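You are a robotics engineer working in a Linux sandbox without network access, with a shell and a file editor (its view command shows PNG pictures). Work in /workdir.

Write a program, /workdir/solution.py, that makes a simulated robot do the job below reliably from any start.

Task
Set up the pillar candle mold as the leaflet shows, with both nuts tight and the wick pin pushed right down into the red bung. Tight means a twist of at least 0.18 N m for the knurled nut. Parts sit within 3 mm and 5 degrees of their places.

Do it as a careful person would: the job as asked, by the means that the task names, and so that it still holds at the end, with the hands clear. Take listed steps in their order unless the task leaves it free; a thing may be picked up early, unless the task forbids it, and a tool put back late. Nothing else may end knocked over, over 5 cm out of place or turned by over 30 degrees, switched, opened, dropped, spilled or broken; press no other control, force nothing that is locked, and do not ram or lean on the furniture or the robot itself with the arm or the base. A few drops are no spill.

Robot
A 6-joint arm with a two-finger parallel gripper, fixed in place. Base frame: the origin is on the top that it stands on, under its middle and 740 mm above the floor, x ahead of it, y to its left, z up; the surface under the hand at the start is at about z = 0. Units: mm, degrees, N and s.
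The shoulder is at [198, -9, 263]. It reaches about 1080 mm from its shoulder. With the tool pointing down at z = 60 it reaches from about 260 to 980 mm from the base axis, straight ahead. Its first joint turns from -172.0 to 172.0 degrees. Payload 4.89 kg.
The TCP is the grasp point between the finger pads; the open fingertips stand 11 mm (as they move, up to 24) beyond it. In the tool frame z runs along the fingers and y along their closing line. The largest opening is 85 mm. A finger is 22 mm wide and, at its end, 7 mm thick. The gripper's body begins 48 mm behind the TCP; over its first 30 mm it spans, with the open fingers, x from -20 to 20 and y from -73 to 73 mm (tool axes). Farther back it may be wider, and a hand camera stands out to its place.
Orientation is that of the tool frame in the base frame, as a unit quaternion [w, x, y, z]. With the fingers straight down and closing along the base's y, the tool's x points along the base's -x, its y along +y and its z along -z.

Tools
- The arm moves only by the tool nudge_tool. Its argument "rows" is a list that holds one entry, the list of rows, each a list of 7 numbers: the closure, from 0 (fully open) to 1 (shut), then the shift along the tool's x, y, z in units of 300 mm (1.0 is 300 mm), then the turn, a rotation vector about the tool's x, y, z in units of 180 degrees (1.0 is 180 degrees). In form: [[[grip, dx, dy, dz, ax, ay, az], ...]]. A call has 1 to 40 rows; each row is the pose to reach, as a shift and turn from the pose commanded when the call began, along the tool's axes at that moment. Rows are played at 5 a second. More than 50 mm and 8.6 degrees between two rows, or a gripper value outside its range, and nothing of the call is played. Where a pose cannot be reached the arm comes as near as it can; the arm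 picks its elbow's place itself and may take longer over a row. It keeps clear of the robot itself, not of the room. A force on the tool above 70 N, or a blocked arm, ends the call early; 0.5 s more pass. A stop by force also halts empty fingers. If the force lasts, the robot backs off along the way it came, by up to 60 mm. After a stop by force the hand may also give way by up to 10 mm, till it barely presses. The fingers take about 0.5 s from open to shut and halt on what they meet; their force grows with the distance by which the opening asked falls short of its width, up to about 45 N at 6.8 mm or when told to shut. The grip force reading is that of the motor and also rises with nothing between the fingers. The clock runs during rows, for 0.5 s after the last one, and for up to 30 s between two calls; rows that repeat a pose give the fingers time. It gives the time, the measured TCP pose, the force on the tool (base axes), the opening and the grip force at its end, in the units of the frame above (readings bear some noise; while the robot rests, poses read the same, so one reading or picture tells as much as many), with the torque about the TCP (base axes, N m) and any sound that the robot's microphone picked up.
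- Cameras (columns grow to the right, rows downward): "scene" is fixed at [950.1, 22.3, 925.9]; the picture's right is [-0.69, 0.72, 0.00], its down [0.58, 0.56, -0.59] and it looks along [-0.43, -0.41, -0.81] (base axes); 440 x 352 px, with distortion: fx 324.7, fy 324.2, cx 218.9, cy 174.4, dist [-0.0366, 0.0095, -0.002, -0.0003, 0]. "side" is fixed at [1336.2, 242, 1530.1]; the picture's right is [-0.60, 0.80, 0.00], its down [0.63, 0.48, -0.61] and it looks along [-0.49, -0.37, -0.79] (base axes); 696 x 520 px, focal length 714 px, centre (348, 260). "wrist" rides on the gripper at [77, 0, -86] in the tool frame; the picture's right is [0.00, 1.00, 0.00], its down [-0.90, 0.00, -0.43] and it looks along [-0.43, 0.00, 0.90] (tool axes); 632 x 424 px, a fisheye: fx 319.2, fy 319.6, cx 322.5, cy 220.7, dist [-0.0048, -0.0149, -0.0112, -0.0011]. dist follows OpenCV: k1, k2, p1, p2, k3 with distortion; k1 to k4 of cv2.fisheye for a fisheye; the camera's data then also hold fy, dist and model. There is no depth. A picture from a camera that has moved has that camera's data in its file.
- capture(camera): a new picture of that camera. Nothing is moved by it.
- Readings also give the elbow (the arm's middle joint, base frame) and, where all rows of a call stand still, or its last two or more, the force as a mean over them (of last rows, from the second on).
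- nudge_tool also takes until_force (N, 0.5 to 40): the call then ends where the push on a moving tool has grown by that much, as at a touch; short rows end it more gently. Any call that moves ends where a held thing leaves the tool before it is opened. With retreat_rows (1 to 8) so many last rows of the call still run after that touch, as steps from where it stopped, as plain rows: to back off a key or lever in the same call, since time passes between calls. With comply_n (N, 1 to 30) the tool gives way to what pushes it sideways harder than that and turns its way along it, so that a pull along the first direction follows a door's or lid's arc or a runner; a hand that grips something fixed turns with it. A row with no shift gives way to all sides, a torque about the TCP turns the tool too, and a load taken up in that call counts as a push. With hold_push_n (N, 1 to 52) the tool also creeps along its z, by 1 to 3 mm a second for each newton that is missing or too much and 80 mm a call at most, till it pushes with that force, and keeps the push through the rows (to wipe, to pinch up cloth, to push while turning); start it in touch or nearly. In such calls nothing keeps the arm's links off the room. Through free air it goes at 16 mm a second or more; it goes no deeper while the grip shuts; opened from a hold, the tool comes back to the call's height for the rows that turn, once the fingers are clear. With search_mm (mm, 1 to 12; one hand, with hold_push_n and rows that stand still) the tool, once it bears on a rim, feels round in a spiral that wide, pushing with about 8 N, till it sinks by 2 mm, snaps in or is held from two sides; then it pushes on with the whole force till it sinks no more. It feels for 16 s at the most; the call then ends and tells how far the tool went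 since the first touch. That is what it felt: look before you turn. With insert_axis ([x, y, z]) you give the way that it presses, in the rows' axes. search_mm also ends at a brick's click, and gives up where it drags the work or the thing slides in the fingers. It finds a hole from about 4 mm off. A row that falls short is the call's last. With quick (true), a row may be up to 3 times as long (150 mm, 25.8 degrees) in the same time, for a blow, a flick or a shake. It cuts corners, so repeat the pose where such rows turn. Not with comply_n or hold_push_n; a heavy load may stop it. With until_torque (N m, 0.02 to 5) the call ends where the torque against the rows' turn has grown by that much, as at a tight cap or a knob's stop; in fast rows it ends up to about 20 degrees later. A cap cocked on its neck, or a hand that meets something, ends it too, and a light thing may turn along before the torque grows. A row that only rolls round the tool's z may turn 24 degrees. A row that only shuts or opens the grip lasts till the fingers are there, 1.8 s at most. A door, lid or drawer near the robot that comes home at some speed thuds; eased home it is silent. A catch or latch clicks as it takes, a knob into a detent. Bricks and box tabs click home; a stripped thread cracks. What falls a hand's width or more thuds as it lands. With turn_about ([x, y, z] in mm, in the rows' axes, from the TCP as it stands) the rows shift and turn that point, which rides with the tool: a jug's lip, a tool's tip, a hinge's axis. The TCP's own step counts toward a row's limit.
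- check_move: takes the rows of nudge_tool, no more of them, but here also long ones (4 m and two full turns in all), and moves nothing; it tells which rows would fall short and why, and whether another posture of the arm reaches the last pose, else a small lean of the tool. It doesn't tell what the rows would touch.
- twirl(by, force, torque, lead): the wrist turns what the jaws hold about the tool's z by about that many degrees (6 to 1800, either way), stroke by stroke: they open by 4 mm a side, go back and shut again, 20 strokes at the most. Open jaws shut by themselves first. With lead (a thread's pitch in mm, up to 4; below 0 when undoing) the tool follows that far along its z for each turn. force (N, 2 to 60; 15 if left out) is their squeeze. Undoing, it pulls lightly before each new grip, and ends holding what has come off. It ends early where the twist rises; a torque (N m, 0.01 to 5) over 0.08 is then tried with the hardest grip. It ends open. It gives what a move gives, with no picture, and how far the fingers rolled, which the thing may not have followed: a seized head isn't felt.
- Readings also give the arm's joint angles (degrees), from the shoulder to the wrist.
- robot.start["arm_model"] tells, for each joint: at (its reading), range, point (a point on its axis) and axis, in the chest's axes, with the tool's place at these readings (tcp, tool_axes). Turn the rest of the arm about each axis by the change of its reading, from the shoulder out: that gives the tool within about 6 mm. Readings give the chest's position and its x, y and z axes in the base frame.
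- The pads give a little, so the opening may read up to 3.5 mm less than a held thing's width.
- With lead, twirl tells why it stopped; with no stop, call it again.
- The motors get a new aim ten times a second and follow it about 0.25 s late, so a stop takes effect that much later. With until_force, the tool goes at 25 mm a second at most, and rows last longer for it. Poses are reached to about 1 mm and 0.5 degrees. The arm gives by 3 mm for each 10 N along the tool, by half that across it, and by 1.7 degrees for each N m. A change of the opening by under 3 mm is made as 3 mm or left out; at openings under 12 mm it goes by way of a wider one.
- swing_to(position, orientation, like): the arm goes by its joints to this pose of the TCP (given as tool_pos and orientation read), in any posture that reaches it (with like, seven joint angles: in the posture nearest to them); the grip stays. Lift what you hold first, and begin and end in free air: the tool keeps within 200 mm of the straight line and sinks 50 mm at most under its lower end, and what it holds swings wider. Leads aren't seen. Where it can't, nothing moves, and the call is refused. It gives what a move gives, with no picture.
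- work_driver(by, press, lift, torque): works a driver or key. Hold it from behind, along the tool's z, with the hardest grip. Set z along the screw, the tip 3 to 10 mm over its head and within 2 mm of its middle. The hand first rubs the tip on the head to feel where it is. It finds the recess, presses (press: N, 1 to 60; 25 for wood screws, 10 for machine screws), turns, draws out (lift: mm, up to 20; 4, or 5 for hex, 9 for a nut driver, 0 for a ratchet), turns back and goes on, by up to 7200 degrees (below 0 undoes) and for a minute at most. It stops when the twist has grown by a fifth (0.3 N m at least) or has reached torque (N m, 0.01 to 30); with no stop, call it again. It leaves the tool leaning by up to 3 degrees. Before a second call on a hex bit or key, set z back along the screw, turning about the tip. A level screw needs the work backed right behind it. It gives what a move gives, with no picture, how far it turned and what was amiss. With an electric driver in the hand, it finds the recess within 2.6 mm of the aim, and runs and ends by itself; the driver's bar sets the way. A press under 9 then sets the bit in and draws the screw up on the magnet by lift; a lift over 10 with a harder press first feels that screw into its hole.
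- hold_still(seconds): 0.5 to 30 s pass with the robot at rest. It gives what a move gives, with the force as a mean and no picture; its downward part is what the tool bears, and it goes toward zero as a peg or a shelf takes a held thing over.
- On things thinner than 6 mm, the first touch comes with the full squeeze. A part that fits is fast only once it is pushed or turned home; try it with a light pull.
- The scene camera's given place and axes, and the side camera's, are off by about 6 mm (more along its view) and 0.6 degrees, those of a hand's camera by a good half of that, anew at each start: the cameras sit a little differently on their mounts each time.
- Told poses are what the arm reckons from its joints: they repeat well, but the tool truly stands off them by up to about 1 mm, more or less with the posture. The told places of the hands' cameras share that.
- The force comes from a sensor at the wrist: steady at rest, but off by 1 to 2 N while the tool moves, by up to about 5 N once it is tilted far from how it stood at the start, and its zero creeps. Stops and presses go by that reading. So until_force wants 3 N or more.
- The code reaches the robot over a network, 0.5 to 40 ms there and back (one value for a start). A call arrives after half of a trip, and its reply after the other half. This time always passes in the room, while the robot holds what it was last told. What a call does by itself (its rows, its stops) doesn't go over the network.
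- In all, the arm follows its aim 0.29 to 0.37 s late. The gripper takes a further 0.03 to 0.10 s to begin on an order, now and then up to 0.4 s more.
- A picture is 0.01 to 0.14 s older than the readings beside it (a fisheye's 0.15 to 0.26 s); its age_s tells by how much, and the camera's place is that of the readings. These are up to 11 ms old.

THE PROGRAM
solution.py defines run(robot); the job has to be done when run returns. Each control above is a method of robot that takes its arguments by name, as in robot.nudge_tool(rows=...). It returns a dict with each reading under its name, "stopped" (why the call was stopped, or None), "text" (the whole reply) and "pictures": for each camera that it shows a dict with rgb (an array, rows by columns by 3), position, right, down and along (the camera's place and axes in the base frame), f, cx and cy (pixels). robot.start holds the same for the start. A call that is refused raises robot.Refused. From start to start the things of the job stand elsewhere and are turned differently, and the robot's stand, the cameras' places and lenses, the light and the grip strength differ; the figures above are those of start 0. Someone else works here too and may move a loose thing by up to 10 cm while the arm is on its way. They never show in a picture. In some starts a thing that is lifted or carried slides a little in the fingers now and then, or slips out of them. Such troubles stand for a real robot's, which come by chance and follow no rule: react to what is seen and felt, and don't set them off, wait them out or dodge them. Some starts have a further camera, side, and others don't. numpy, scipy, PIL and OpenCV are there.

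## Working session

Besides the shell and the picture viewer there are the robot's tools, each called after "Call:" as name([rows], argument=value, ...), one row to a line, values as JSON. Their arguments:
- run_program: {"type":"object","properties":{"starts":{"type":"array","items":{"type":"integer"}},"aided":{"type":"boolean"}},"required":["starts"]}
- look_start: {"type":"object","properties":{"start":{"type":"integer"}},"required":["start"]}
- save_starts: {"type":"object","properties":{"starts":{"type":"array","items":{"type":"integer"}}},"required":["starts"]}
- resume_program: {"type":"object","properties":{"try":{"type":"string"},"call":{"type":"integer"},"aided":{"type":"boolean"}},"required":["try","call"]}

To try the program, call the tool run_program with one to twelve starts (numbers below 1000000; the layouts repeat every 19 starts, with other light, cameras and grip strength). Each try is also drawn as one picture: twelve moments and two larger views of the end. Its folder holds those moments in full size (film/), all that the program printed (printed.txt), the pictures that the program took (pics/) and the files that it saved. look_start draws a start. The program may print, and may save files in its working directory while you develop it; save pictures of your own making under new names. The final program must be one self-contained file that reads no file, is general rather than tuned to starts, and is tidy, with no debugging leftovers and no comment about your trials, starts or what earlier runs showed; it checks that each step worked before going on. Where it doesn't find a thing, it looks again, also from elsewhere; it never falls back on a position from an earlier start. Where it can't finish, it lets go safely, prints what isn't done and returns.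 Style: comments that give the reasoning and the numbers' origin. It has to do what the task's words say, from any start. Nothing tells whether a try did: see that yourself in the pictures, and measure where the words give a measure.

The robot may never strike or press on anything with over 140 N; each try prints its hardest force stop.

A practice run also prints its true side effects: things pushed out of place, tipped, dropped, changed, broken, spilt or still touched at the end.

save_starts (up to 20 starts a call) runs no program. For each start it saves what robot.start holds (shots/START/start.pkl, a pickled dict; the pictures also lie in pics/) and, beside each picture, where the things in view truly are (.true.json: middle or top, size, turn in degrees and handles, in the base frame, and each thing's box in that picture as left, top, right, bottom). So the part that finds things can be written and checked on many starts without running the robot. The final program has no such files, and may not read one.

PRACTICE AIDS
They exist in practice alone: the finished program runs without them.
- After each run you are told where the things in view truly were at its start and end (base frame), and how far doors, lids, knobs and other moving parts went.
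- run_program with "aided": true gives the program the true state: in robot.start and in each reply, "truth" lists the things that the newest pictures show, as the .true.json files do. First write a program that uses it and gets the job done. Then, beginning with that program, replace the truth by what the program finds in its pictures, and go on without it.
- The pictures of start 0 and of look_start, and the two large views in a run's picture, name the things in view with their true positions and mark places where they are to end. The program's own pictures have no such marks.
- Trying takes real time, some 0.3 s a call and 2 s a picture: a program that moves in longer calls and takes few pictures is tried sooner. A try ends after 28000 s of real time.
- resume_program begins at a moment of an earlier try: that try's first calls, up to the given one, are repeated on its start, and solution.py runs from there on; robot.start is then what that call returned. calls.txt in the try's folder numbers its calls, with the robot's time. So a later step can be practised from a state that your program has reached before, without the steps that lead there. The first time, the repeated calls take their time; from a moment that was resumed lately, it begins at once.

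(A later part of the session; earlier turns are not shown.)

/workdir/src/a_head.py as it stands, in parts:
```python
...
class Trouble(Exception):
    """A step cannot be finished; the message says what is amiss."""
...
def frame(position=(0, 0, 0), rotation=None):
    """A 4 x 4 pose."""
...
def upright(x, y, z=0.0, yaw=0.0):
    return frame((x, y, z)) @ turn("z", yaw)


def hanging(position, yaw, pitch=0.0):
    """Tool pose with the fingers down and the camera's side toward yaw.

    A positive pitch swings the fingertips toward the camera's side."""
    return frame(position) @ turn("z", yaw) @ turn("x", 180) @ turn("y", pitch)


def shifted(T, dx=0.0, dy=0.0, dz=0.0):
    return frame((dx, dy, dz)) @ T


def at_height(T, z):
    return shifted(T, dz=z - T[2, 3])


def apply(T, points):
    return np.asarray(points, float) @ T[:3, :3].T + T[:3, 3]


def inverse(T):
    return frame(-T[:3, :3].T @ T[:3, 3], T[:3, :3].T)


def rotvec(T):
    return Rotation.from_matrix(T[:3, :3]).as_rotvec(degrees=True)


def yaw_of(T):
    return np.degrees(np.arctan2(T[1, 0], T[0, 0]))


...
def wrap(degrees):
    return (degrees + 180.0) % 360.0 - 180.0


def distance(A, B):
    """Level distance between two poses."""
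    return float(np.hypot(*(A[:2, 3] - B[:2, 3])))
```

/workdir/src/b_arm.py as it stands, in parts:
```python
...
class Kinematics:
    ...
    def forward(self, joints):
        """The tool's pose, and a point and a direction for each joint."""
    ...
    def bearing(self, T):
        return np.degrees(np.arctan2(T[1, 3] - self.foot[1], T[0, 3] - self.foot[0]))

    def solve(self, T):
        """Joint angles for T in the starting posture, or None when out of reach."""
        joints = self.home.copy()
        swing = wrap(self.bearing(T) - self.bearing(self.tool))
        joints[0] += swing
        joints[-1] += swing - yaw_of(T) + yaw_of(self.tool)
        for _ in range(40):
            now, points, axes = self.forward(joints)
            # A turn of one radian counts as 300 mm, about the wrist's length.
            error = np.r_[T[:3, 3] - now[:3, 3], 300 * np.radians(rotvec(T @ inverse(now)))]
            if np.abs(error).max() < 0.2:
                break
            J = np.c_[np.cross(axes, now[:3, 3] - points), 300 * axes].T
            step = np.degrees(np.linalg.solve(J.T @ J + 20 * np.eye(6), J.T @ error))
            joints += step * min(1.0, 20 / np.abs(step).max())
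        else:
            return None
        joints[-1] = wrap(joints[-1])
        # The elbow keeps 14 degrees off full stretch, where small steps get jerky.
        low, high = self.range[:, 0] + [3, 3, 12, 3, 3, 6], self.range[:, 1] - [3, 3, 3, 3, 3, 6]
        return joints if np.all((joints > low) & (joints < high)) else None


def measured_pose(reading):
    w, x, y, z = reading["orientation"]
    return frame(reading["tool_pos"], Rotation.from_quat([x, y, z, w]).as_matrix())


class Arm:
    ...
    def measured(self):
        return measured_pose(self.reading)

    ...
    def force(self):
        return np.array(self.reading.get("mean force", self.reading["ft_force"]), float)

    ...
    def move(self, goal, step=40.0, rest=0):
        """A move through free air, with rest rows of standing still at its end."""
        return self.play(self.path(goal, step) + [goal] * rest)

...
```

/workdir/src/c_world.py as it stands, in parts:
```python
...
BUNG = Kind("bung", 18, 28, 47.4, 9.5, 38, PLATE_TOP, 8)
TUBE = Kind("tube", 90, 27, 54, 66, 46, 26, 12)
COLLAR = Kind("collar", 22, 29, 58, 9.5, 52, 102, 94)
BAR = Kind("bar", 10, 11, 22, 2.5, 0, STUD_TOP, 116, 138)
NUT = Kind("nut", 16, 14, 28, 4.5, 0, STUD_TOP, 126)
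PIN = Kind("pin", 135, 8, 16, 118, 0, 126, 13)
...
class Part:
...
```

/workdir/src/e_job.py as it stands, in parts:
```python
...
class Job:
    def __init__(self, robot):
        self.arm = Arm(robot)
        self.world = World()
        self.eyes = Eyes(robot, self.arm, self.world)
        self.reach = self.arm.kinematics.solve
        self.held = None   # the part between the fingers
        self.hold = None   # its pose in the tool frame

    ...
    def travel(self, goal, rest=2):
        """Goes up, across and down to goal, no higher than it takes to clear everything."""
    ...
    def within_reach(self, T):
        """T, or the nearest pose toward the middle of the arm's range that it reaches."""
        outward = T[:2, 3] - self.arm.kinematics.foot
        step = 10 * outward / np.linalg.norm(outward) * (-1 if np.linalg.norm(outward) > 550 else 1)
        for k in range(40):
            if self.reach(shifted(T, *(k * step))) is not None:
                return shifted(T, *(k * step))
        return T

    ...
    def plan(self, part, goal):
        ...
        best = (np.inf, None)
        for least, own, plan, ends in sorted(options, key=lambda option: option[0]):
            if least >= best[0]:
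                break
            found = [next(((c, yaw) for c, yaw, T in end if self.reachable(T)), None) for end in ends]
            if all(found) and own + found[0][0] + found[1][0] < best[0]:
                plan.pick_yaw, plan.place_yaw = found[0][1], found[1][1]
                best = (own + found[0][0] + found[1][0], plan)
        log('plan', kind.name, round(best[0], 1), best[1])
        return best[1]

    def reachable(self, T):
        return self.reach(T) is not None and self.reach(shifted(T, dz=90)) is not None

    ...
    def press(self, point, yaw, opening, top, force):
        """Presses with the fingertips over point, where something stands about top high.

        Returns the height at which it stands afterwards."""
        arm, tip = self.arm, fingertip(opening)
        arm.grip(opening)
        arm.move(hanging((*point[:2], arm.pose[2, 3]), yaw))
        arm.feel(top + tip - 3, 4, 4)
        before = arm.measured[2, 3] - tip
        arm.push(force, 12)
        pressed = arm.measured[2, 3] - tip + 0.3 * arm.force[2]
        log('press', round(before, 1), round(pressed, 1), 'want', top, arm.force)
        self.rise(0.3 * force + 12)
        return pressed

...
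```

```bash
cd /workdir && python3 - <<'E'
s=open('/workdir/src/b_arm.py').read()
old=s[s.index('    def solve(self'):s.index('def measured_pose')]
new='''    def nearest(self, T):
        """Joint angles for T in the starting posture, and whether they get there."""
        joints = self.home.copy()
        swing = wrap(self.bearing(T) - self.bearing(self.tool))
        joints[0] += swing
        joints[-1] += swing - yaw_of(T) + yaw_of(self.tool)
        for _ in range(30):
            now, points, axes = self.forward(joints)
            # A turn of one radian counts as 300 mm, about the wrist's length.
            error = np.r_[T[:3, 3] - now[:3, 3], 300 * np.radians(rotvec(T @ inverse(now)))]
            if np.abs(error).max() < 0.2:
                break
            J = np.c_[np.cross(axes, now[:3, 3] - points), 300 * axes].T
            step = np.degrees(np.linalg.solve(J.T @ J + 20 * np.eye(6), J.T @ error))
            joints += step * min(1.0, 20 / np.abs(step).max())
        joints[-1] = wrap(joints[-1])
        return joints, np.abs(error).max() < 0.2

    def roll(self, T):
        """The last joint's angle at T."""
        return self.nearest(T)[0][-1]

    def reaches(self, T):
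        joints, there = self.nearest(T)
        # The elbow keeps 14 degrees off full stretch, where small steps get jerky.
        low, high = self.range[:, 0] + [3, 3, 12, 3, 3, 6], self.range[:, 1] - [3, 3, 3, 3, 3, 6]
        return there and bool(np.all((joints > low) & (joints < high)))


'''
s=s.replace(old,new)
open('/workdir/src/b_arm.py','w').write(s)
s=open('/workdir/src/e_job.py').read()
s=s.replace("self.reach = self.arm.kinematics.solve","self.reaches = self.arm.kinematics.reaches")
s=s.replace("if self.reach(shifted(T, *(k * step))) is not None:","if self.reaches(shifted(T, *(k * step))):")
s=s.replace("return self.reach(T) is not None and self.reach(shifted(T, dz=90)) is not None","return self.reaches(T) and self.reaches(shifted(T, dz=90))")
open('/workdir/src/e_job.py','w').write(s)
E
cat > dev/truth_eyes.py <<'E'
import pickle
NAMES={'silicone bung':BUNG,'clear mold tube':TUBE,'pouring collar':COLLAR,'clamp bar':BAR,'knurled nut':NUT,'wick pin':PIN}
LOG=[]
def log(*a,quiet=False):
    if not quiet: print(*[np.round(x,1) if isinstance(x,(float,np.ndarray)) else x for x in a])
class Eyes:
    def __init__(self,robot,arm,world):
        self.robot,self.arm,self.world=robot,arm,world; self.n=0
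    def snap(self,tag,camera='wrist'):
        o=self.robot.capture(camera=camera)
        import zlib
        c=dict(o['pictures'][camera]); c['png']=cv2.imencode('.png',c.pop('rgb'))[1]
        pickle.dump(dict(tag=tag,camera=camera,pic=c,arm={k:v for k,v in self.arm.reading.items() if k not in('pictures','truth')},truth=o['truth'],plate=self.world.plate,held=self.job.held and self.job.held.kind.name,hold=self.job.hold),open(f'v{self.n:03d}.pkl','wb')); self.n+=1
        return o['truth']
    def pose(self,t):
        k=NAMES[t['name']]; return upright(*t['centre'][:2],t['centre'][2]-k.height/2,t['yaw'])
    def survey(self,job):
        self.job=job; w=self.world; arm=self.arm
        T=self.robot.start['truth']
        pin=[t for t in T if t['name']=='wick pin'][0]
        w.holder=upright(*pin['centre'][:2],0,pin['yaw']); w.plate=w.holder@frame((-199.3,-80.4,0))
        arm.move(at_height(arm.pose,max(340,arm.pose[2,3])))
        allT=list(T)
        for u in (-150,150):
            arm.move(job.within_reach(hanging(apply(w.plate,(u,-30,330)),yaw_of(w.plate)-90,8)),rest=2); allT+=self.snap('survey')
        allT+=self.snap('survey','scene')
        for t in allT[::-1]:
            if t['name']=='leaflet': w.leaflet=upright(*t['centre'][:2],0,t['yaw'])
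            if t['name'] in NAMES:
                k=NAMES[t['name']]; P=self.pose(t)
                same=[p for p in w.parts if p.kind is k]
                if len(same)<(2 if k is NUT else 1) and all(distance(p.pose,P)>20 for p in same): w.parts.append(Part(k,P))
        log([p.kind.name for p in w.parts], w.leaflet is not None)
    def match(self,T,part,P):
        c=apply(P,(0,0,part.kind.height/2))
        ts=[t for t in T if NAMES.get(t['name']) is part.kind and not any(p is not part and p.kind is part.kind and distance(p.pose,self.pose(t))<10 for p in self.world.parts)]
        return min(ts,key=lambda t:np.linalg.norm(c-t['centre'])) if ts else None
    def update(self,part,camera='wrist'):
        T=self.snap('update:'+part.kind.name,camera); seen=False
        for p in self.world.parts:
            t=self.match(T,p,p.pose)
            if p.fitted or t is None: continue
            P=self.pose(t)
            if distance(P,p.pose)>3 or t['tilt']>3: log('MOVED',p.kind.name,p.pose[:3,3],t)
            if p is part and t['tilt']>10: raise Trouble('tipped')
            p.pose=P; seen|=p is part
        return seen
    def in_hand(self,part,hold):
        T=self.snap('held:'+part.kind.name); P=self.arm.measured@hold
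        t=self.match(T,part,P)
        if t is None: return None
        e=self.pose(t)[:3,3]-P[:3,3]
        if np.linalg.norm(e)>2 or t['tilt']>1: log('SLID',part.kind.name,self.arm.measured[:3,:3].T@e,t['tilt'])
        if np.linalg.norm(e)>30: return None
        return hold if np.linalg.norm(e)<1.5 else inverse(self.arm.measured)@shifted(P,*e)
    def note(self):
        T=self.snap('note')
        Pi=inverse(self.world.plate)
        log('   note',[(t['name'].split()[-1],*np.round(apply(Pi,t['centre'])).astype(int).tolist(),t['tilt']) for t in T if t['name'] in NAMES and np.abs(apply(Pi,t['centre'])[:2]/[70,30]).max()<1][-3:])
    def search(self,part):
        self.job.travel(self.job.within_reach(at_height(self.arm.pose,max(250,self.arm.pose[2,3]))))
        self.robot.hold_still(seconds=2)
        if not self.update(part,'scene') and not self.update(part): raise Trouble('lost '+part.kind.name)
E
cat src/a_head.py src/b_arm.py src/c_world.py dev/truth_eyes.py src/e_job.py > solution.py; python3 -c "import solution"
```

```text
(no output)
```

Call:
run_program(starts=[0], aided=true)

```text
start 0: the program ran to its end; ended at 577 s after 186 calls; force stops 0; side effects: none; picture: runs/011_start0/film.png
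truly, at the start (base frame, mm): silicone bung middle [733.0, -241.0, 9.0], turned 62.0 degrees; clear mold tube middle [637.0, -203.0, 45.0], turned 74.0 degrees; pouring collar middle [787.0, -344.0, 11.0], turned -18.0 degrees; clamp bar middle [332.0, -263.0, 5.0], turned -173.0 degrees; wick pin middle [401.0, -415.0, 73.0], turned 180.0 degrees; knurled nut middle [483.0, -285.0, 8.0], turned 155.0 degrees; knurled nut middle [339.0, -407.0, 8.0], turned -27.0 degrees; short cream pillar candle middle [33.0, -652.0, 30.0], turned 165.0 degrees; tall cream pillar candle middle [-50.0, -674.0, 40.0], turned -171.0 degrees
truly, at the end (base frame, mm): silicone bung middle [601.0, -335.0, 17.0], turned 75.0 degrees; clear mold tube middle [601.0, -335.0, 57.0], turned 60.0 degrees; pouring collar middle [600.0, -335.0, 105.0], turned -20.0 degrees; clamp bar middle [600.0, -335.0, 121.0], turned 180.0 degrees; wick pin middle [600.0, -335.0, 81.0], turned -161.0 degrees; knurled nut middle [544.0, -334.0, 134.0], turned 65.0 degrees; knurled nut middle [656.0, -334.0, 134.0], turned 164.0 degrees; leaflet middle [666.0, -575.0, 133.0], turned 178.0 degrees
7 -0.9 -2.7]
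   note [('bung', -1, 0, 17, 0), ('tube', -1, 0, 62, 0)]
press 107.0 113.4 want 102 [-8.2  6.3 38.5]
   note [('bung', -1, 0, 17, 0), ('tube', -1, 0, 57, 0)]
plan collar 12.4 Plan(pick_yaw=np.float64(152.0), place_yaw=np.float64(510.0), pitch=0, offset=0, opening=72)
grip collar 56.8 25.8
collar foot False 94.3 [0.1 0.2 4.2]
   note [('bung', -1, 0, 17, 0), ('tube', -1, 0, 57, 0), ('collar', 0, 0, 105, 0)]
press 115.9 119.8 want 116 [-3.   2.2 13.8]
   note [('bung', -1, 0, 17, 0), ('tube', -1, 0, 57, 0), ('collar', 0, 0, 105, 0)]
plan bar 13.3 Plan(pick_yaw=np.float64(-173.0), place_yaw=np.float64(180.0), pitch=0, offset=0, opening=36)
grip bar 22.1 45.3
bar foot True 116.3 [0.4 0.5 0.6]
   note [('tube', -1, 0, 57, 0), ('collar', -1, 0, 105, 0), ('bar', 0, -1, 121, 0)]
plan nut 18.2 Plan(pick_yaw=np.float64(23.000000000000007), place_yaw=np.float64(510.0), pitch=0, offset=0, opening=42)
grip nut 28.0 44.8
nut foot True 132.2 [ 0.7 -0.3  1. ]
   note [('collar', -1, 0, 105, 0), ('bar', 0, -1, 121, 0), ('nut', -56, -1, 140, 0)]
twirl 1060.0 None 158.0 None
twirl 890.0 None 155.3 None
   note [('collar', -1, 0, 105, 0), ('bar', 0, -1, 121, 0), ('nut', -56, -1, 134, 0)]
plan nut 15.8 Plan(pick_yaw=np.float64(175.0), place_yaw=np.float64(510.0), pitch=0, offset=0, opening=42)
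grip nut 25.9 44.5
nut foot True 132.5 [0.3 0.1 0.1]
   note [('bar', 0, -1, 121, 0), ('nut', 56, -1, 140, 0), ('nut', -56, -1, 134, 0)]
twirl 1070.0 None 157.2 None
twirl 900.0 None 154.2 None
twirl 241.0 the twist at the wrist rose to the torque asked for 153.9 None
   note [('bar', 0, -1, 121, 0), ('nut', 56, -1, 134, 0), ('nut', -56, -1, 134, 0)]
twirl 82.0 the twist at the wrist rose to the torque asked for 154.4 None
   note [('bar', 0, 0, 121, 0), ('nut', 56, -1, 134, 0), ('nut', -56, -1, 134, 0)]
twirl 9.0 the twist at the wrist rose to the torque asked for 154.2 None
   note [('bar', 0, 0, 121, 0), ('nut', 56, -1, 134, 0), ('nut', -56, -1, 134, 0)]
twirl 6.0 the twist at the wrist rose to the torque asked for 154.6 None
   note [('bar', 0, 0, 121, 0), ('nut', 56, -1, 134, 0), ('nut', -56, -1, 134, 0)]
plan pin 12.4 Plan(pick_yaw=np.float64(490.0), place_yaw=np.float64(510.0), pitch=0, offset=0, opening=30)
grip pin 16.0 44.8
pin foot False 14.7 [-1.8  1.3  7.6]
   note [('pin', 0, 0, 83, 0), ('nut', 56, -1, 134, 0), ('nut', -56, -1, 134, 0)]
press 149.3 158.8 want 148 [-9.1  8.  37.9]
   note [('pin', 0, 0, 81, 0), ('nut', 56, -1, 134, 0), ('nut', -56, -1, 134, 0)]
```

```bash
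cd /workdir && python3 - <<'E'
s=open('dev/truth_eyes.py').read()
s=s.replace("if not quiet: print(*[np.round(x,1) if isinstance(x,(float,np.ndarray)) else x for x in a])","if not quiet: print(*[np.round(x,1) if isinstance(x,(float,np.ndarray)) else x for x in a],file=open('log.txt','a'))")
open('dev/truth_eyes.py','w').write(s)
s=open('src/e_job.py').read()
s=s.replace(" + 0.3 * arm.force[2]","")
s=s.replace("log('plan', kind.name, round(best[0], 1), best[1])","log('plan', kind.name, round(best[0], 1), best[1] and np.array(list(vars(best[1]).values()), float))")
open('src/e_job.py','w').write(s)
E
cat src/a_head.py src/b_arm.py src/c_world.py dev/truth_eyes.py src/e_job.py > solution.py; python3 -c "import solution"
```

```text
(no output)
```

Call:
run_program(starts=[1,2,3,4,5,6,7,8,9,10,11,12], aided=true)

```text
start 1: the program ran to its end; ended at 61 s after 43 calls; force stops 0; side effects: none; picture: runs/012_start1/film.png
truly, at the start (base frame, mm): silicone bung middle [699.0, -200.0, 9.0], turned -80.0 degrees; clear mold tube middle [640.0, -454.0, 45.0], turned 30.0 degrees; pouring collar middle [842.0, -253.0, 11.0], turned -167.0 degrees; clamp bar middle [470.0, -231.0, 5.0], turned 169.0 degrees; wick pin middle [401.0, -415.0, 73.0], turned 180.0 degrees; knurled nut middle [341.0, -375.0, 8.0], turned 70.0 degrees; knurled nut middle [333.0, -251.0, 8.0], turned 162.0 degrees
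truly, at the end (base frame, mm): silicone bung middle [601.0, -335.0, 17.0], turned -105.0 degrees; clear mold tube middle [516.0, -398.0, 27.0], turned -90.0 degrees; pouring collar middle [842.0, -253.0, 11.0], turned -167.0 degrees; clamp bar middle [470.0, -231.0, 5.0], turned 169.0 degrees; wick pin middle [401.0, -415.0, 73.0], turned 180.0 degrees; knurled nut middle [341.0, -375.0, 8.0], turned 70.0 degrees; knurled nut middle [333.0, -251.0, 8.0], turned 162.0 degrees; leaflet middle [619.0, -623.0, 133.0], turned -180.0 degrees
Not done: tipped

start 2: the program ran to its end; ended at 582 s after 185 calls; force stops 0; side effects: none; picture: runs/012_start2/film.png
truly, at the start (base frame, mm): silicone bung middle [548.0, -70.0, 9.0], turned -20.0 degrees; clear mold tube middle [667.0, -114.0, 45.0], turned 156.0 degrees; pouring collar middle [797.0, -244.0, 11.0], turned 112.0 degrees; clamp bar middle [363.0, -104.0, 5.0], turned 61.0 degrees; wick pin middle [301.0, -315.0, 73.0], turned 180.0 degrees; knurled nut middle [334.0, -216.0, 8.0], turned -23.0 degrees; knurled nut middle [273.0, -364.0, 8.0], turned 56.0 degrees; leaflet middle [550.0, -470.0, 133.0], turned 173.0 degrees
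truly, at the end (base frame, mm): silicone bung middle [500.0, -235.0, 17.0], turned -54.0 degrees; clear mold tube middle [500.0, -236.0, 57.0], turned 140.0 degrees; pouring collar middle [500.0, -236.0, 105.0], turned 82.0 degrees; clamp bar middle [500.0, -233.0, 121.0], turned 0.0 degrees; wick pin middle [500.0, -234.0, 81.0], turned -164.0 degrees; knurled nut middle [444.0, -234.0, 134.0], turned -41.0 degrees; knurled nut middle [556.0, -234.0, 134.0], turned 16.0 degrees; leaflet middle [550.0, -470.0, 133.0], turned 173.0 degrees

start 3: the program ran to its end; ended at 586 s after 183 calls; force stops 0; side effects: none; picture: runs/012_start3/film.png
truly, at the start (base frame, mm): silicone bung middle [743.0, -201.0, 9.0], turned 111.0 degrees; clear mold tube middle [500.0, -300.0, 45.0], turned 6.0 degrees; pouring collar middle [730.0, -304.0, 11.0], turned -133.0 degrees; clamp bar middle [569.0, -90.0, 5.0], turned -21.0 degrees; wick pin middle [401.0, -315.0, 73.0], turned 180.0 degrees; knurled nut middle [387.0, -240.0, 8.0], turned 112.0 degrees; knurled nut middle [335.0, -283.0, 8.0], turned 140.0 degrees; short cream pillar candle middle [33.0, -552.0, 30.0], turned 165.0 degrees; leaflet middle [580.0, -524.0, 133.0], turned 179.0 degrees
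truly, at the end (base frame, mm): silicone bung middle [601.0, -234.0, 17.0], turned 75.0 degrees; clear mold tube middle [601.0, -234.0, 57.0], turned 50.0 degrees; pouring collar middle [601.0, -234.0, 105.0], turned -160.0 degrees; clamp bar middle [601.0, -234.0, 121.0], turned 0.0 degrees; wick pin middle [601.0, -234.0, 81.0], turned -169.0 degrees; knurled nut middle [544.0, -234.0, 134.0], turned 136.0 degrees; knurled nut middle [656.0, -234.0, 134.0], turned 14.0 degrees; leaflet middle [580.0, -524.0, 133.0], turned 179.0 degrees

start 4: the program ran to its end; ended at 593 s after 184 calls; force stops 0; side effects: none; picture: runs/012_start4/film.png
truly, at the start (base frame, mm): silicone bung middle [295.0, -351.0, 9.0], turned -97.0 degrees; clear mold tube middle [160.0, -659.0, 45.0], turned 43.0 degrees; pouring collar middle [191.0, -420.0, 11.0], turned -62.0 degrees; clamp bar middle [414.0, -781.0, 5.0], turned 89.0 degrees; wick pin middle [365.0, -749.0, 73.0], turned -90.0 degrees; knurled nut middle [286.0, -708.0, 8.0], turned -56.0 degrees; knurled nut middle [278.0, -919.0, 8.0], turned -128.0 degrees
truly, at the end (base frame, mm): silicone bung middle [285.0, -551.0, 17.0], turned -86.0 degrees; clear mold tube middle [285.0, -551.0, 57.0], turned 44.0 degrees; pouring collar middle [286.0, -550.0, 105.0], turned -64.0 degrees; clamp bar middle [285.0, -551.0, 121.0], turned 90.0 degrees; wick pin middle [285.0, -551.0, 81.0], turned -95.0 degrees; knurled nut middle [284.0, -606.0, 134.0], turned -138.0 degrees; knurled nut middle [284.0, -494.0, 134.0], turned -57.0 degrees; leaflet middle [566.0, -613.0, 133.0], turned -93.0 degrees

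start 5: the program ran to its end; ended at 612 s after 192 calls; force stops 0; side effects: none; picture: runs/012_start5/film.png
truly, at the start (base frame, mm): silicone bung middle [508.0, -227.0, 9.0], turned 178.0 degrees; clear mold tube middle [588.0, -313.0, 45.0], turned 100.0 degrees; pouring collar middle [722.0, -308.0, 11.0], turned -160.0 degrees; clamp bar middle [167.0, -261.0, 5.0], turned 53.0 degrees; wick pin middle [201.0, -415.0, 73.0], turned 180.0 degrees; knurled nut middle [291.0, -243.0, 8.0], turned 33.0 degrees; knurled nut middle [270.0, -369.0, 8.0], turned -172.0 degrees
truly, at the end (base frame, mm): silicone bung middle [401.0, -335.0, 17.0], turned 155.0 degrees; clear mold tube middle [401.0, -335.0, 57.0], turned 84.0 degrees; pouring collar middle [401.0, -335.0, 105.0], turned 175.0 degrees; clamp bar middle [399.0, -334.0, 121.0], turned 180.0 degrees; wick pin middle [397.0, -332.0, 93.0], turned -156.0 degrees; knurled nut middle [344.0, -334.0, 134.0], turned -43.0 degrees; knurled nut middle [456.0, -334.0, 134.0], turned -45.0 degrees; leaflet middle [399.0, -555.0, 133.0], turned -180.0 degrees

start 6: the program ran to its end; ended at 610 s after 192 calls; force stops 0; side effects: none; picture: runs/012_start6/film.png
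truly, at the start (base frame, mm): silicone bung middle [427.0, -218.0, 9.0], turned -89.0 degrees; clear mold tube middle [627.0, -164.0, 45.0], turned 141.0 degrees; pouring collar middle [525.0, -298.0, 11.0], turned -179.0 degrees; clamp bar middle [657.0, -436.0, 5.0], turned 163.0 degrees; wick pin middle [788.0, -343.0, 73.0], turned -45.0 degrees; knurled nut middle [665.0, -335.0, 8.0], turned -165.0 degrees; knurled nut middle [826.0, -542.0, 8.0], turned -7.0 degrees; leaflet middle [750.0, -56.0, 133.0], turned -50.0 degrees
truly, at the end (base frame, mm): silicone bung middle [591.0, -259.0, 17.0], turned -139.0 degrees; clear mold tube middle [591.0, -260.0, 57.0], turned 130.0 degrees; pouring collar middle [591.0, -259.0, 105.0], turned 119.0 degrees; clamp bar middle [590.0, -259.0, 121.0], turned 135.0 degrees; wick pin middle [591.0, -259.0, 81.0], turned -50.0 degrees; knurled nut middle [629.0, -298.0, 134.0], turned -23.0 degrees; knurled nut middle [550.0, -219.0, 134.0], turned 41.0 degrees; leaflet middle [750.0, -56.0, 133.0], turned -50.0 degrees

start 7: the program ran to its end; ended at 589 s after 186 calls; force stops 0; side effects: none; picture: runs/012_start7/film.png
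truly, at the start (base frame, mm): silicone bung middle [684.0, -245.0, 9.0], turned 20.0 degrees; clear mold tube middle [863.0, -401.0, 45.0], turned -29.0 degrees; pouring collar middle [813.0, -237.0, 11.0], turned -134.0 degrees; clamp bar middle [582.0, -164.0, 5.0], turned 174.0 degrees; wick pin middle [401.0, -415.0, 73.0], turned 180.0 degrees; knurled nut middle [451.0, -345.0, 8.0], turned -95.0 degrees; knurled nut middle [318.0, -395.0, 8.0], turned -162.0 degrees; short cream pillar candle middle [33.0, -652.0, 30.0], turned 165.0 degrees
truly, at the end (base frame, mm): silicone bung middle [600.0, -334.0, 17.0], turned 44.0 degrees; clear mold tube middle [600.0, -335.0, 57.0], turned -29.0 degrees; pouring collar middle [600.0, -334.0, 105.0], turned -150.0 degrees; clamp bar middle [599.0, -334.0, 121.0], turned -180.0 degrees; wick pin middle [597.0, -333.0, 93.0], turned -161.0 degrees; knurled nut middle [544.0, -334.0, 134.0], turned 149.0 degrees; knurled nut middle [656.0, -334.0, 134.0], turned -63.0 degrees; leaflet middle [536.0, -581.0, 133.0], turned 169.0 degrees

start 8: the program ran to its end; ended at 606 s after 184 calls; force stops 0; side effects: none; picture: runs/012_start8/film.png
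truly, at the start (base frame, mm): silicone bung middle [738.0, -127.0, 9.0], turned 61.0 degrees; clear mold tube middle [513.0, -216.0, 45.0], turned -158.0 degrees; pouring collar middle [849.0, -133.0, 11.0], turned -50.0 degrees; clamp bar middle [307.0, -220.0, 5.0], turned -158.0 degrees; wick pin middle [351.0, -365.0, 73.0], turned 180.0 degrees; knurled nut middle [413.0, -233.0, 8.0], turned 105.0 degrees; knurled nut middle [244.0, -297.0, 8.0], turned 156.0 degrees; short cream pillar candle middle [-17.0, -602.0, 30.0], turned 165.0 degrees
truly, at the end (base frame, mm): silicone bung middle [550.0, -285.0, 17.0], turned 26.0 degrees; clear mold tube middle [550.0, -284.0, 57.0], turned -131.0 degrees; pouring collar middle [550.0, -284.0, 105.0], turned -69.0 degrees; clamp bar middle [549.0, -284.0, 121.0], turned -180.0 degrees; wick pin middle [547.0, -283.0, 93.0], turned -161.0 degrees; knurled nut middle [494.0, -284.0, 134.0], turned 38.0 degrees; knurled nut middle [606.0, -284.0, 134.0], turned -106.0 degrees; leaflet middle [669.0, -479.0, 133.0], turned 171.0 degrees

start 9: the program ran to its end; ended at 580 s after 185 calls; force stops 0; side effects: none; picture: runs/012_start9/film.png
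truly, at the start (base frame, mm): silicone bung middle [733.0, -187.0, 9.0], turned 103.0 degrees; clear mold tube middle [563.0, -408.0, 45.0], turned 167.0 degrees; pouring collar middle [768.0, -300.0, 11.0], turned 173.0 degrees; clamp bar middle [557.0, -217.0, 5.0], turned 154.0 degrees; wick pin middle [401.0, -415.0, 73.0], turned 180.0 degrees; knurled nut middle [433.0, -219.0, 8.0], turned 145.0 degrees; knurled nut middle [412.0, -318.0, 8.0], turned -175.0 degrees; leaflet middle [525.0, -611.0, 133.0], turned 177.0 degrees
truly, at the end (base frame, mm): silicone bung middle [601.0, -335.0, 17.0], turned 165.0 degrees; clear mold tube middle [601.0, -335.0, 57.0], turned 179.0 degrees; pouring collar middle [601.0, -335.0, 105.0], turned 170.0 degrees; clamp bar middle [600.0, -335.0, 121.0], turned 180.0 degrees; wick pin middle [600.0, -335.0, 81.0], turned -162.0 degrees; knurled nut middle [544.0, -334.0, 134.0], turned 84.0 degrees; knurled nut middle [656.0, -334.0, 134.0], turned -67.0 degrees; leaflet middle [525.0, -611.0, 133.0], turned 177.0 degrees

start 10: the program ran to its end; ended at 576 s after 184 calls; force stops 0; side effects: none; picture: runs/012_start10/film.png
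truly, at the start (base frame, mm): silicone bung middle [342.0, -412.0, 9.0], turned 90.0 degrees; clear mold tube middle [344.0, -228.0, 45.0], turned -28.0 degrees; pouring collar middle [590.0, -255.0, 11.0], turned 158.0 degrees; clamp bar middle [421.0, -515.0, 5.0], turned -51.0 degrees; wick pin middle [717.0, -413.0, 73.0], turned -45.0 degrees; knurled nut middle [683.0, -366.0, 8.0], turned -144.0 degrees; knurled nut middle [679.0, -574.0, 8.0], turned -9.0 degrees; leaflet middle [709.0, -113.0, 133.0], turned -43.0 degrees
truly, at the end (base frame, mm): silicone bung middle [519.0, -330.0, 17.0], turned 150.0 degrees; clear mold tube middle [520.0, -331.0, 57.0], turned -20.0 degrees; pouring collar middle [520.0, -331.0, 105.0], turned -140.0 degrees; clamp bar middle [519.0, -329.0, 121.0], turned -45.0 degrees; wick pin middle [519.0, -330.0, 81.0], turned -40.0 degrees; knurled nut middle [559.0, -369.0, 134.0], turned 167.0 degrees; knurled nut middle [479.0, -290.0, 134.0], turned 55.0 degrees; leaflet middle [709.0, -113.0, 133.0], turned -43.0 degrees

start 11: the program ran to its end; ended at 585 s after 189 calls; force stops 1, the hardest at 70 N; side effects: none; picture: runs/012_start11/film.png
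truly, at the start (base frame, mm): silicone bung middle [739.0, -335.0, 9.0], turned 14.0 degrees; clear mold tube middle [643.0, -324.0, 45.0], turned 90.0 degrees; pouring collar middle [533.0, -182.0, 11.0], turned -61.0 degrees; clamp bar middle [336.0, -210.0, 5.0], turned 163.0 degrees; wick pin middle [301.0, -415.0, 73.0], turned 180.0 degrees; knurled nut middle [232.0, -290.0, 8.0], turned 69.0 degrees; knurled nut middle [137.0, -346.0, 8.0], turned 23.0 degrees
truly, at the end (base frame, mm): silicone bung middle [500.0, -335.0, 17.0], turned 15.0 degrees; clear mold tube middle [500.0, -335.0, 57.0], turned 91.0 degrees; pouring collar middle [500.0, -335.0, 105.0], turned -79.0 degrees; clamp bar middle [500.0, -334.0, 121.0], turned -180.0 degrees; wick pin middle [500.0, -334.0, 81.0], turned -150.0 degrees; knurled nut middle [444.0, -334.0, 134.0], turned 26.0 degrees; knurled nut middle [556.0, -334.0, 134.0], turned 99.0 degrees; leaflet middle [475.0, -601.0, 133.0], turned -173.0 degrees

start 12: the program ran to its end; ended at 595 s after 197 calls; force stops 0; side effects: none; picture: runs/012_start12/film.png
truly, at the start (base frame, mm): silicone bung middle [797.0, -179.0, 9.0], turned 57.0 degrees; clear mold tube middle [908.0, -321.0, 45.0], turned 164.0 degrees; pouring collar middle [814.0, -384.0, 11.0], turned -100.0 degrees; clamp bar middle [496.0, -256.0, 5.0], turned -6.0 degrees; wick pin middle [401.0, -415.0, 73.0], turned 180.0 degrees; knurled nut middle [464.0, -366.0, 8.0], turned 24.0 degrees; knurled nut middle [384.0, -315.0, 8.0], turned 44.0 degrees; leaflet middle [574.0, -630.0, 133.0], turned 180.0 degrees
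truly, at the end (base frame, mm): silicone bung middle [601.0, -334.0, 17.0], turned 26.0 degrees; clear mold tube middle [601.0, -334.0, 57.0], turned 145.0 degrees; pouring collar middle [601.0, -334.0, 105.0], turned -120.0 degrees; clamp bar middle [599.0, -334.0, 121.0], turned 0.0 degrees; wick pin middle [598.0, -333.0, 93.0], turned -160.0 degrees; knurled nut middle [544.0, -334.0, 134.0], turned 30.0 degrees; knurled nut middle [656.0, -334.0, 134.0], turned 103.0 degrees; leaflet middle [574.0, -630.0, 133.0], turned 180.0 degrees
```

```bash
cd /workdir; for s in 1 2 3 4 5 6 7 8 9 10 11 12; do echo "== $s"; grep -E "SLI|MOVED|travel|failed|plan.*(inf| [3-9][0-9]\.| [0-9]{3}\.[0-9] \[)" runs/012_start$s/log.txt | cut -c1-220; tail -2 runs/012_start$s/printed.txt; done
```

```text
== 1
plan bung 12.5 [160.  495.    0.    0.   61.4]
plan tube 8.0 [140. 510.   0.   0.  68.]
travel [ 600. -335.  241.] z 241.2 stopped in row 7: the held thing left the tool; the commanded pose is now the measured one
SLIP the tube was lost on the way thud [ 640. -454.  240.] 46.0
MOVED tube [ 640. -454.    0.] {'name': 'clear mold tube', 'centre': [516.0, -398.0, 27.0], 'size': [54.0, 54.0, 90.0], 'yaw': -90.0, 'tilt': 90, 'foot_top_z': [-2.0, 56.0]}
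Not done: tipped
== 2
plan bung 12.5 [170.  495.    0.    0.   61.4]
plan tube 8.1 [166. 510.   0.   0.  68.]
plan collar 12.4 [162. 510.   0.   0.  72.]
plan bar 13.5 [241. 180.   0.   0.  36.]
plan nut 24.2 [236. 510. -16.   0.  42.]
plan nut 12.4 [137. 510.   0.   0.  42.]
plan pin 12.4 [490. 510.   0.   0.  30.]
== 3
plan bung 12.7 [171.  495.    0.    0.   61.4]
plan tube 8.6 [106. 510.   0.   0.  68.]
plan collar 12.6 [177. 510.   0.   0.  72.]
plan bar 12.7 [159. 180.   0.   0.  36.]
plan nut 14.7 [370. 525.   0.   0.  42.]
plan nut 14.7 [422. 510.   0.   0.  42.]
plan pin 12.4 [500. 510.   0.   0.  30.]
== 4
plan bung 12.6 [123.  135.    0.    0.   61.4]
plan tube 8.1 [103. 105.   0.   0.  68.]
plan collar 12.4 [108. 105.   0.   0.  72.]
plan bar 50.2 [ 89.  90.   0. -15.  36.]
plan nut 16.4 [102. 120.  -8.   0.  42.]
plan nut 12.7 [124. 105.   0.   0.  42.]
plan pin 12.4 [110. 105.   0.   0.  30.]
== 5
plan bung 12.4 [518.  495.    0.    0.   61.4]
plan tube 8.0 [150. 495.   0.   0.  68.]
plan collar 12.4 [160. 495.   0.   0.  72.]
MOVED collar [ 722. -308.    0.] {'name': 'pouring collar', 'centre': [782.0, -258.0, 11.0], 'size': [58.0, 58.0, 22.0], 'yaw': -160.0, 'tilt': 0, 'foot_top_z': [0.0, 22.0]}
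plan collar 12.3 [160. 495.   0.   0.  72.]
plan bar 24.9 [ 53. 180.   8. -30.  36.]
SLID bar [-1.9  1.1 -0.3] 0
plan nut 13.5 [ 68. 495.   0.   0.  42.]
plan nut 12.4 [133. 495.   0.   0.  42.]
plan pin 12.4 [470. 495.   0.   0.  30.]
== 6
plan bung 13.1 [151.   90.    0.    0.   61.4]
MOVED bung [ 427. -218.    0.] {'name': 'silicone bung', 'centre': [431.0, -291.0, 9.0], 'size': [56.0, 56.0, 18.0], 'yaw': -90.0, 'tilt': 0, 'foot_top_z': [0.0, 18.0]}
plan bung 13.1 [140.   90.    0.    0.   61.4]
MOVED bung [ 431. -291.    0.] {'name': 'silicone bung', 'centre': [432.0, -308.0, 9.0], 'size': [56.0, 56.0, 18.0], 'yaw': -92.0, 'tilt': 0, 'foot_top_z': [0.0, 18.0]}
plan bung 13.1 [138.   90.    0.    0.   61.4]
plan tube 8.1 [161. 150.   0.   0.  68.]
plan collar 17.5 [-149.  150.    0.    0.   72.]
plan bar 12.8 [163. 135.   0.   0.  36.]
plan nut 16.4 [143. 150.  -8.   0.  42.]
plan nut 27.9 [-55. 150. -16.   0.  42.]
plan pin 12.4 [155. 150.   0.   0.  30.]
== 7
plan bung 13.0 [110.  495.    0.    0.   61.4]
plan tube 8.0 [151. 510.   0.   0.  68.]
plan collar 12.4 [166. 510.   0.   0.  72.]
plan bar 12.8 [174. 180.   0.   0.  36.]
plan nut 12.8 [128. 510.   0.   0.  42.]
plan nut 13.4 [195. 510.   0.   0.  42.]
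MOVED nut [ 451. -345.    0.] {'name': 'knurled nut', 'centre': [475.0, -271.0, 8.0], 'size': [28.0, 28.0, 16.0], 'yaw': -101.0, 'tilt': 0, 'foot_top_z': [0.0, 16.0]}
plan nut 12.7 [179. 510.   0.   0.  42.]
plan pin 12.4 [490. 510.   0.   0.  30.]
== 8
plan bung 12.5 [171.  495.    0.    0.   61.4]
plan tube 8.4 [122. 510.   0.   0.  68.]
plan collar 12.3 [170. 510.   0.   0.  72.]
plan bar 13.4 [-158.  180.    0.    0.   36.]
plan nut 12.4 [476. 510.   0.   0.  42.]
plan nut 12.4 [145. 510.   0.   0.  42.]
plan pin 12.4 [490. 510.   0.   0.  30.]
== 9
plan bung 13.2 [163.  225.    0.    0.   61.4]
plan tube 8.1 [497. 510.   0.   0.  68.]
plan collar 12.4 [513. 510.   0.   0.  72.]
plan bar 12.7 [154. 180.   0.   0.  36.]
plan nut 12.4 [135. 510.   0.   0.  42.]
plan nut 12.4 [145. 510.   0.   0.  42.]
plan pin 12.4 [490. 510.   0.   0.  30.]
== 10
plan bung 12.8 [120.  180.    0.    0.   61.4]
plan tube 8.1 [142. 150.   0.   0.  68.]
plan collar 13.2 [448. 150.   0.   0.  72.]
plan bar 12.5 [129. 135.   0.   0.  36.]
plan nut 12.4 [141. 150.   0.   0.  42.]
plan nut 20.7 [136. 150.  -8.   0.  42.]
plan pin 12.4 [145. 150.   0.   0.  30.]
== 11
plan bung 12.6 [134.  495.    0.    0.   61.4]
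plan tube 8.1 [150. 510.   0.   0.  68.]
plan collar 12.4 [159. 510.   0.   0.  72.]
MOVED collar [ 533. -182.    0.] {'name': 'pouring collar', 'centre': [539.0, -131.0, 11.0], 'size': [58.0, 58.0, 22.0], 'yaw': -62.0, 'tilt': 0, 'foot_top_z': [0.0, 22.0]}
plan collar 12.5 [168. 510.   0.   0.  72.]
plan bar 13.0 [163. 180.   0.   0.  36.]
plan nut 12.4 [103. 510.   0.   0.  42.]
plan nut 12.5 [109. 495.   0.   0.  42.]
plan pin 12.4 [480. 510.   0.   0.  30.]
== 12
plan bung 12.5 [167.  495.    0.    0.   61.4]
plan tube 12.1 [164. 510.  -8.   0.  68.]
plan collar 12.4 [150. 510.   0.   0.  72.]
travel [ 600. -335.  184.] z 198.8 stopped in row 13: the held thing left the tool; the commanded pose is now the measured one
SLIP the collar was lost on the way thud [ 666. -349.  199.] 51.9
MOVED collar [ 814. -384.    0.] {'name': 'pouring collar', 'centre': [750.0, -344.0, 11.0], 'size': [58.0, 58.0, 22.0], 'yaw': -125.0, 'tilt': 0, 'foot_top_z': [0.0, 22.0]}
plan collar 12.4 [145. 510.   0.   0.  72.]
plan bar 13.1 [174. 180.   0.   0.  36.]
plan nut 12.4 [134. 510.   0.   0.  42.]
plan nut 14.6 [ 74. 510.   0.   0.  42.]
plan pin 12.4 [490. 510.   0.   0.  30.]
```

```bash
cd /workdir && for s in 2 3 4 5 6 7 8 9 10 11 12; do echo "== $s"; grep -E "foot|press" runs/012_start$s/log.txt | tr -s ' ' | tr '\n' ';' | cut -c1-900; echo; done; grep -A6 "grip pin" runs/012_start{5,7,8,12,3}/log.txt | grep note; grep -n -i "force" runs/012_start11/calls.txt | head -5 | cut -c1-300
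```

```text
== 2
bung foot True 11.7 [ 0.8 0. -2.2];press 28.0 21.9 want 26 [-7.3 6.8 39. ];tube foot True 19.4 [-0.2 -0.1 -1.2];press 109.0 96.3 want 102 [-6.4 6.8 38.9];collar foot True 105.3 [0.9 0.5 0.2];press 113.2 100.1 want 116 [-1.5 0.2 11.5];bar foot True 121.0 [ 0. 0.1 -1.3];nut foot True 132.2 [ 0.6 -0.4 1.4];nut foot True 138.4 [ 0.1 1.2 -0.3];nut foot True 131.4 [-0.7 3.4 5.3];pin foot False 17.3 [-3.2 7.2 13.3];press 152.0 147.3 want 148 [-7.5 7.6 37.9];

== 3
bung foot False 8.4 [-1. 0.6 3.2];press 25.8 23.1 want 26 [-11.3 7.5 40.1];tube foot True 18.4 [ 1.5 -2. -2.5];press 108.5 100.4 want 102 [-8.5 5.3 37.2];collar foot False 94.2 [-0.3 0.2 3.1];press 116.4 116.6 want 116 [-2.2 1. 14.4];bar foot True 116.2 [-0.1 0.4 0.8];nut foot True 132.4 [-0.1 -0.4 0.5];nut foot True 132.3 [ 0.2 -0.5 0.4];pin foot False 16.3 [-1.7 0.6 10.7];press 151.5 147.9 want 148 [-7.4 2.9 37.3];

== 4
bung foot True 12.2 [-0.1 -0.3 -0.4];press 29.2 22.3 want 26 [-3.4 9.7 37.7];tube foot False 15.8 [-0.2 0.1 9.7];press 105.0 100.0 want 102 [-1.3 7.1 38.7];collar foot False 93.9 [0.1 0.3 2.1];press 115.6 115.6 want 116 [-1.6 2.2 14.2];bar foot False 116.6 [-0.3 1.3 2.8];nut foot True 131.8 [-0.2 -0.1 0.7];nut foot True 132.2 [-0.4 0. 0.6];pin foot False 19.0 [ 1.4 0. 14.8];press 153.3 147.0 want 148 [-2.3 10.5 36.5];

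== 5
bung foot True 9.9 [-0.4 0.2 0.4];press 27.7 22.1 want 26 [-5.2 8.5 39. ];tube foot False 14.8 [-0.7 -1. 8.1];press 103.8 100.6 want 102 [-5.8 7.3 41.9];MOVED collar [ 722. -308. 0.] {'name': 'pouring collar', 'centre': [782.0, -258.0, 11.0], 'size': [58.0, 58.0, 22.0], 'yaw': -160.0, 'tilt': 0, 'foot_top_z': [0.0, 22.0]};collar foot False 94.0 [0. 0. 2.9];press 115.9 115.6 want 116 [-2.4 2.8 13.9];bar foot True 138.8 [-0.3 -0.1 -1.5];bar foot True 115.1 [-0.6 -4.6 6.1];nut foot True 138.5 [-0.4 -0.3 0.6];nut foot True 131.5 [-1.3 2.2 5.1];nut foot True 132.5 [-0.8 0.2 0.3];pin foot True 19.1 [ 1.1 -2.9 1.1];press 160.2 159.6 want 148 [-4.4 5.9 39.4];

== 6
MOVED bung [ 427. -218. 0.] {'name': 'silicone bung', 'centre': [431.0, -291.0, 9.0], 'size': [56.0, 56.0, 18.0], 'yaw': -90.0, 'tilt': 0, 'foot_top_z': [0.0, 18.0]};MOVED bung [ 431. -291. 0.] {'name': 'silicone bung', 'centre': [432.0, -308.0, 9.0], 'size': [56.0, 56.0, 18.0], 'yaw': -92.0, 'tilt': 0, 'foot_top_z': [0.0, 18.0]};bung foot True 10.9 [ 0.4 -0.9 0.2];press 28.3 23.0 want 26 [-10.4 7.1 39. ];tube foot True 22.5 [ 0.6 -0.5 -0.8];press 111.9 101.2 want 102 [-6. 5.5 36.3];collar foot False 94.2 [ 0.2 -0.4 3.1];press 116.7 116.2 want 116 [-0. -0.3 13.8];bar foot False 115.7 [0.9 0.1 1.2];nut foot True 138.5 [-0.5 0.5 0.5];nut foot True 131.6 [-1.7 0.7 5.2];nut foot True 131.9 [ 0.4 -0.2 0.9];pin foot False 17.8 [ 0.5 -0.8 12.8];press 152.9 147.8 want 148 [-5.8 5.8 37.2];

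== 7
bung foot False 8.8 [-1.3 1.1 3.5];press 25.5 22.5 want 26 [-10.2 8.5 39.6];tube foot True 19.9 [ 0.5 -0.6 -1.3];press 109.9 100.6 want 102 [-7.7 5.8 37. ];collar foot False 94.0 [-0.2 0.1 2.9];press 116.0 115.3 want 116 [-2. 1.2 14.1];bar foot True 115.7 [-0.2 0.1 0.7];nut foot True 132.3 [-0.6 0.3 0.4];MOVED nut [ 451. -345. 0.] {'name': 'knurled nut', 'centre': [475.0, -271.0, 8.0], 'size': [28.0, 28.0, 16.0], 'yaw': -101.0, 'tilt': 0, 'foot_top_z': [0.0, 16.0]};nut foot True 132.4 [-0.4 -0.1 0.2];pin foot True 23.1 [ 0.5 -1.7 -0.7];press 160.1 159.5 want 148 [-7. 5.9 38.8];

== 8
bung foot True 12.8 [-0.7 0.8 -2.4];press 30.2 22.2 want 26 [-8.8 7.4 37.5];tube foot True 16.6 [ 0.4 -0.2 -4.1];press 105.9 100.4 want 102 [-8.3 7.5 38.7];collar foot False 94.1 [-0.8 0.7 4.3];press 116.0 116.2 want 116 [-2.4 1.5 14.6];bar foot False 116.0 [-0.8 0.2 0.8];nut foot True 138.8 [-0.8 0.8 0. ];nut foot True 131.7 [-1.7 1.7 4.8];nut foot True 132.0 [-0.4 0.3 0.5];pin foot True 23.2 [0.5 0. 0.1];press 160.4 159.8 want 148 [-5. 5.6 38.7];

== 9
bung foot False 8.6 [-0.1 0.4 2.9];press 26.0 22.7 want 26 [-10. 9.1 40.3];tube foot True 18.3 [ 0.7 -0.3 -1.4];press 108.1 84.4 want 102 [-7.6 6.8 34.2];collar foot False 94.6 [-0.3 0.2 3.4];press 116.1 116.0 want 116 [-2.3 1.9 14.3];bar foot False 115.9 [-0.2 -0.2 2.8];nut foot True 132.5 [-0.2 0.5 0.7];nut foot True 138.1 [-0.6 0.7 -0.3];nut foot True 131.1 [-1.7 1.3 6.9];pin foot False 18.2 [-2.5 1.6 13.3];press 153.4 147.4 want 148 [-9. 8.3 37.2];

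== 10
bung foot True 11.3 [-0.7 -0.3 1.3];press 28.8 22.9 want 26 [-5. 7.3 38.1];tube foot False 15.4 [-0.4 -0.6 10.4];press 104.5 100.1 want 102 [-7.9 6.8 39.2];collar foot False 94.4 [-0.8 0.2 4.2];press 115.9 116.0 want 116 [-1.6 1.8 14.2];bar foot False 115.9 [-1. 1.5 2.4];nut foot True 132.6 [-0.5 1.3 0.2];nut foot True 132.4 [-0.2 0.7 0. ];pin foot False 18.6 [-2.1 2.1 14.9];press 154.5 147.2 want 148 [-9.8 7.9 36.6];

== 11
bung foot True 14.2 [ 0.1 -0.2 1.6];press 30.9 23.1 want 26 [-6.3 8.4 38.4];tube foot True 19.9 [ 0.9 0.7 -0.5];press 109.6 102.5 want 102 [-0.4 1.9 14.2];MOVED collar [ 533. -182. 0.] {'name': 'pouring collar', 'centre': [539.0, -131.0, 11.0], 'size': [58.0, 58.0, 22.0], 'yaw': -62.0, 'tilt': 0, 'foot_top_z': [0.0, 22.0]};collar foot False 94.0 [0.5 0.6 2.8];press 116.1 115.8 want 116 [-2.6 2.8 14. ];bar foot False 115.7 [-0.1 1.4 4.5];nut foot True 131.8 [0.7 1.1 1.5];nut foot True 138.9 [1.1 1.4 0.4];nut foot True 132.0 [0.8 2.1 5.8];pin foot False 17.6 [-1.7 4.5 14.9];press 152.8 147.2 want 148 [-6. 8.6 37.6];

== 12
bung foot True 12.5 [ 0.9 -0.4 0. ];press 29.2 23.1 want 26 [-9.5 8.3 38.9];tube foot True 17.1 [-0.1 0.4 -3.4];press 107.0 100.2 want 102 [-6.2 6.7 37.8];MOVED collar [ 814. -384. 0.] {'name': 'pouring collar', 'centre': [750.0, -344.0, 11.0], 'size': [58.0, 58.0, 22.0], 'yaw': -125.0, 'tilt': 0, 'foot_top_z': [0.0, 22.0]};collar foot False 94.6 [-0.2 0.5 5.8];press 116.2 116.6 want 116 [-2.6 1.8 14.4];bar foot True 116.1 [-0.1 -0.1 0.7];nut foot True 132.1 [-0.1 0.4 0.3];nut foot True 138.0 [ 0.4 0.3 -0.8];nut foot True 131.8 [-0.7 0.4 6.7];pin foot True 24.6 [-0.5 0.5 2.9];press 160.8 160.2 want 148 [-6.8 5.6 39. ];

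runs/012_start5/log.txt-   note [('pin', 2, -2, 93, 5), ('nut', 56, -1, 134, 0), ('nut', -56, -1, 134, 0)]
runs/012_start5/log.txt-   note [('pin', 3, -3, 93, 6), ('nut', 56, -1, 134, 0), ('nut', -56, -1, 134, 0)]
runs/012_start7/log.txt-   note [('pin', 3, -2, 93, 6), ('nut', 56, -1, 134, 0), ('nut', -56, -1, 134, 0)]
runs/012_start7/log.txt-   note [('pin', 4, -2, 93, 7), ('nut', 56, -1, 134, 0), ('nut', -56, -1, 134, 0)]
runs/012_start8/log.txt-   note [('pin', 2, -2, 93, 4), ('nut', 56, -1, 134, 0), ('nut', -56, -1, 134, 0)]
runs/012_start8/log.txt-   note [('pin', 3, -2, 93, 6), ('nut', 56, -1, 134, 0), ('nut', -56, -1, 134, 0)]
runs/012_start12/log.txt-   note [('pin', 2, -1, 93, 3), ('nut', 56, -1, 134, 0), ('nut', -56, -1, 134, 0)]
runs/012_start12/log.txt-   note [('pin', 2, -2, 93, 5), ('nut', 56, -1, 134, 0), ('nut', -56, -1, 134, 0)]
runs/012_start3/log.txt-   note [('pin', -1, -1, 84, 1), ('nut', 56, -1, 134, 0), ('nut', -56, -1, 134, 0)]
runs/012_start3/log.txt-   note [('pin', -1, -1, 81, 1), ('nut', 56, -1, 134, 0), ('nut', -56, -1, 134, 0)]
```

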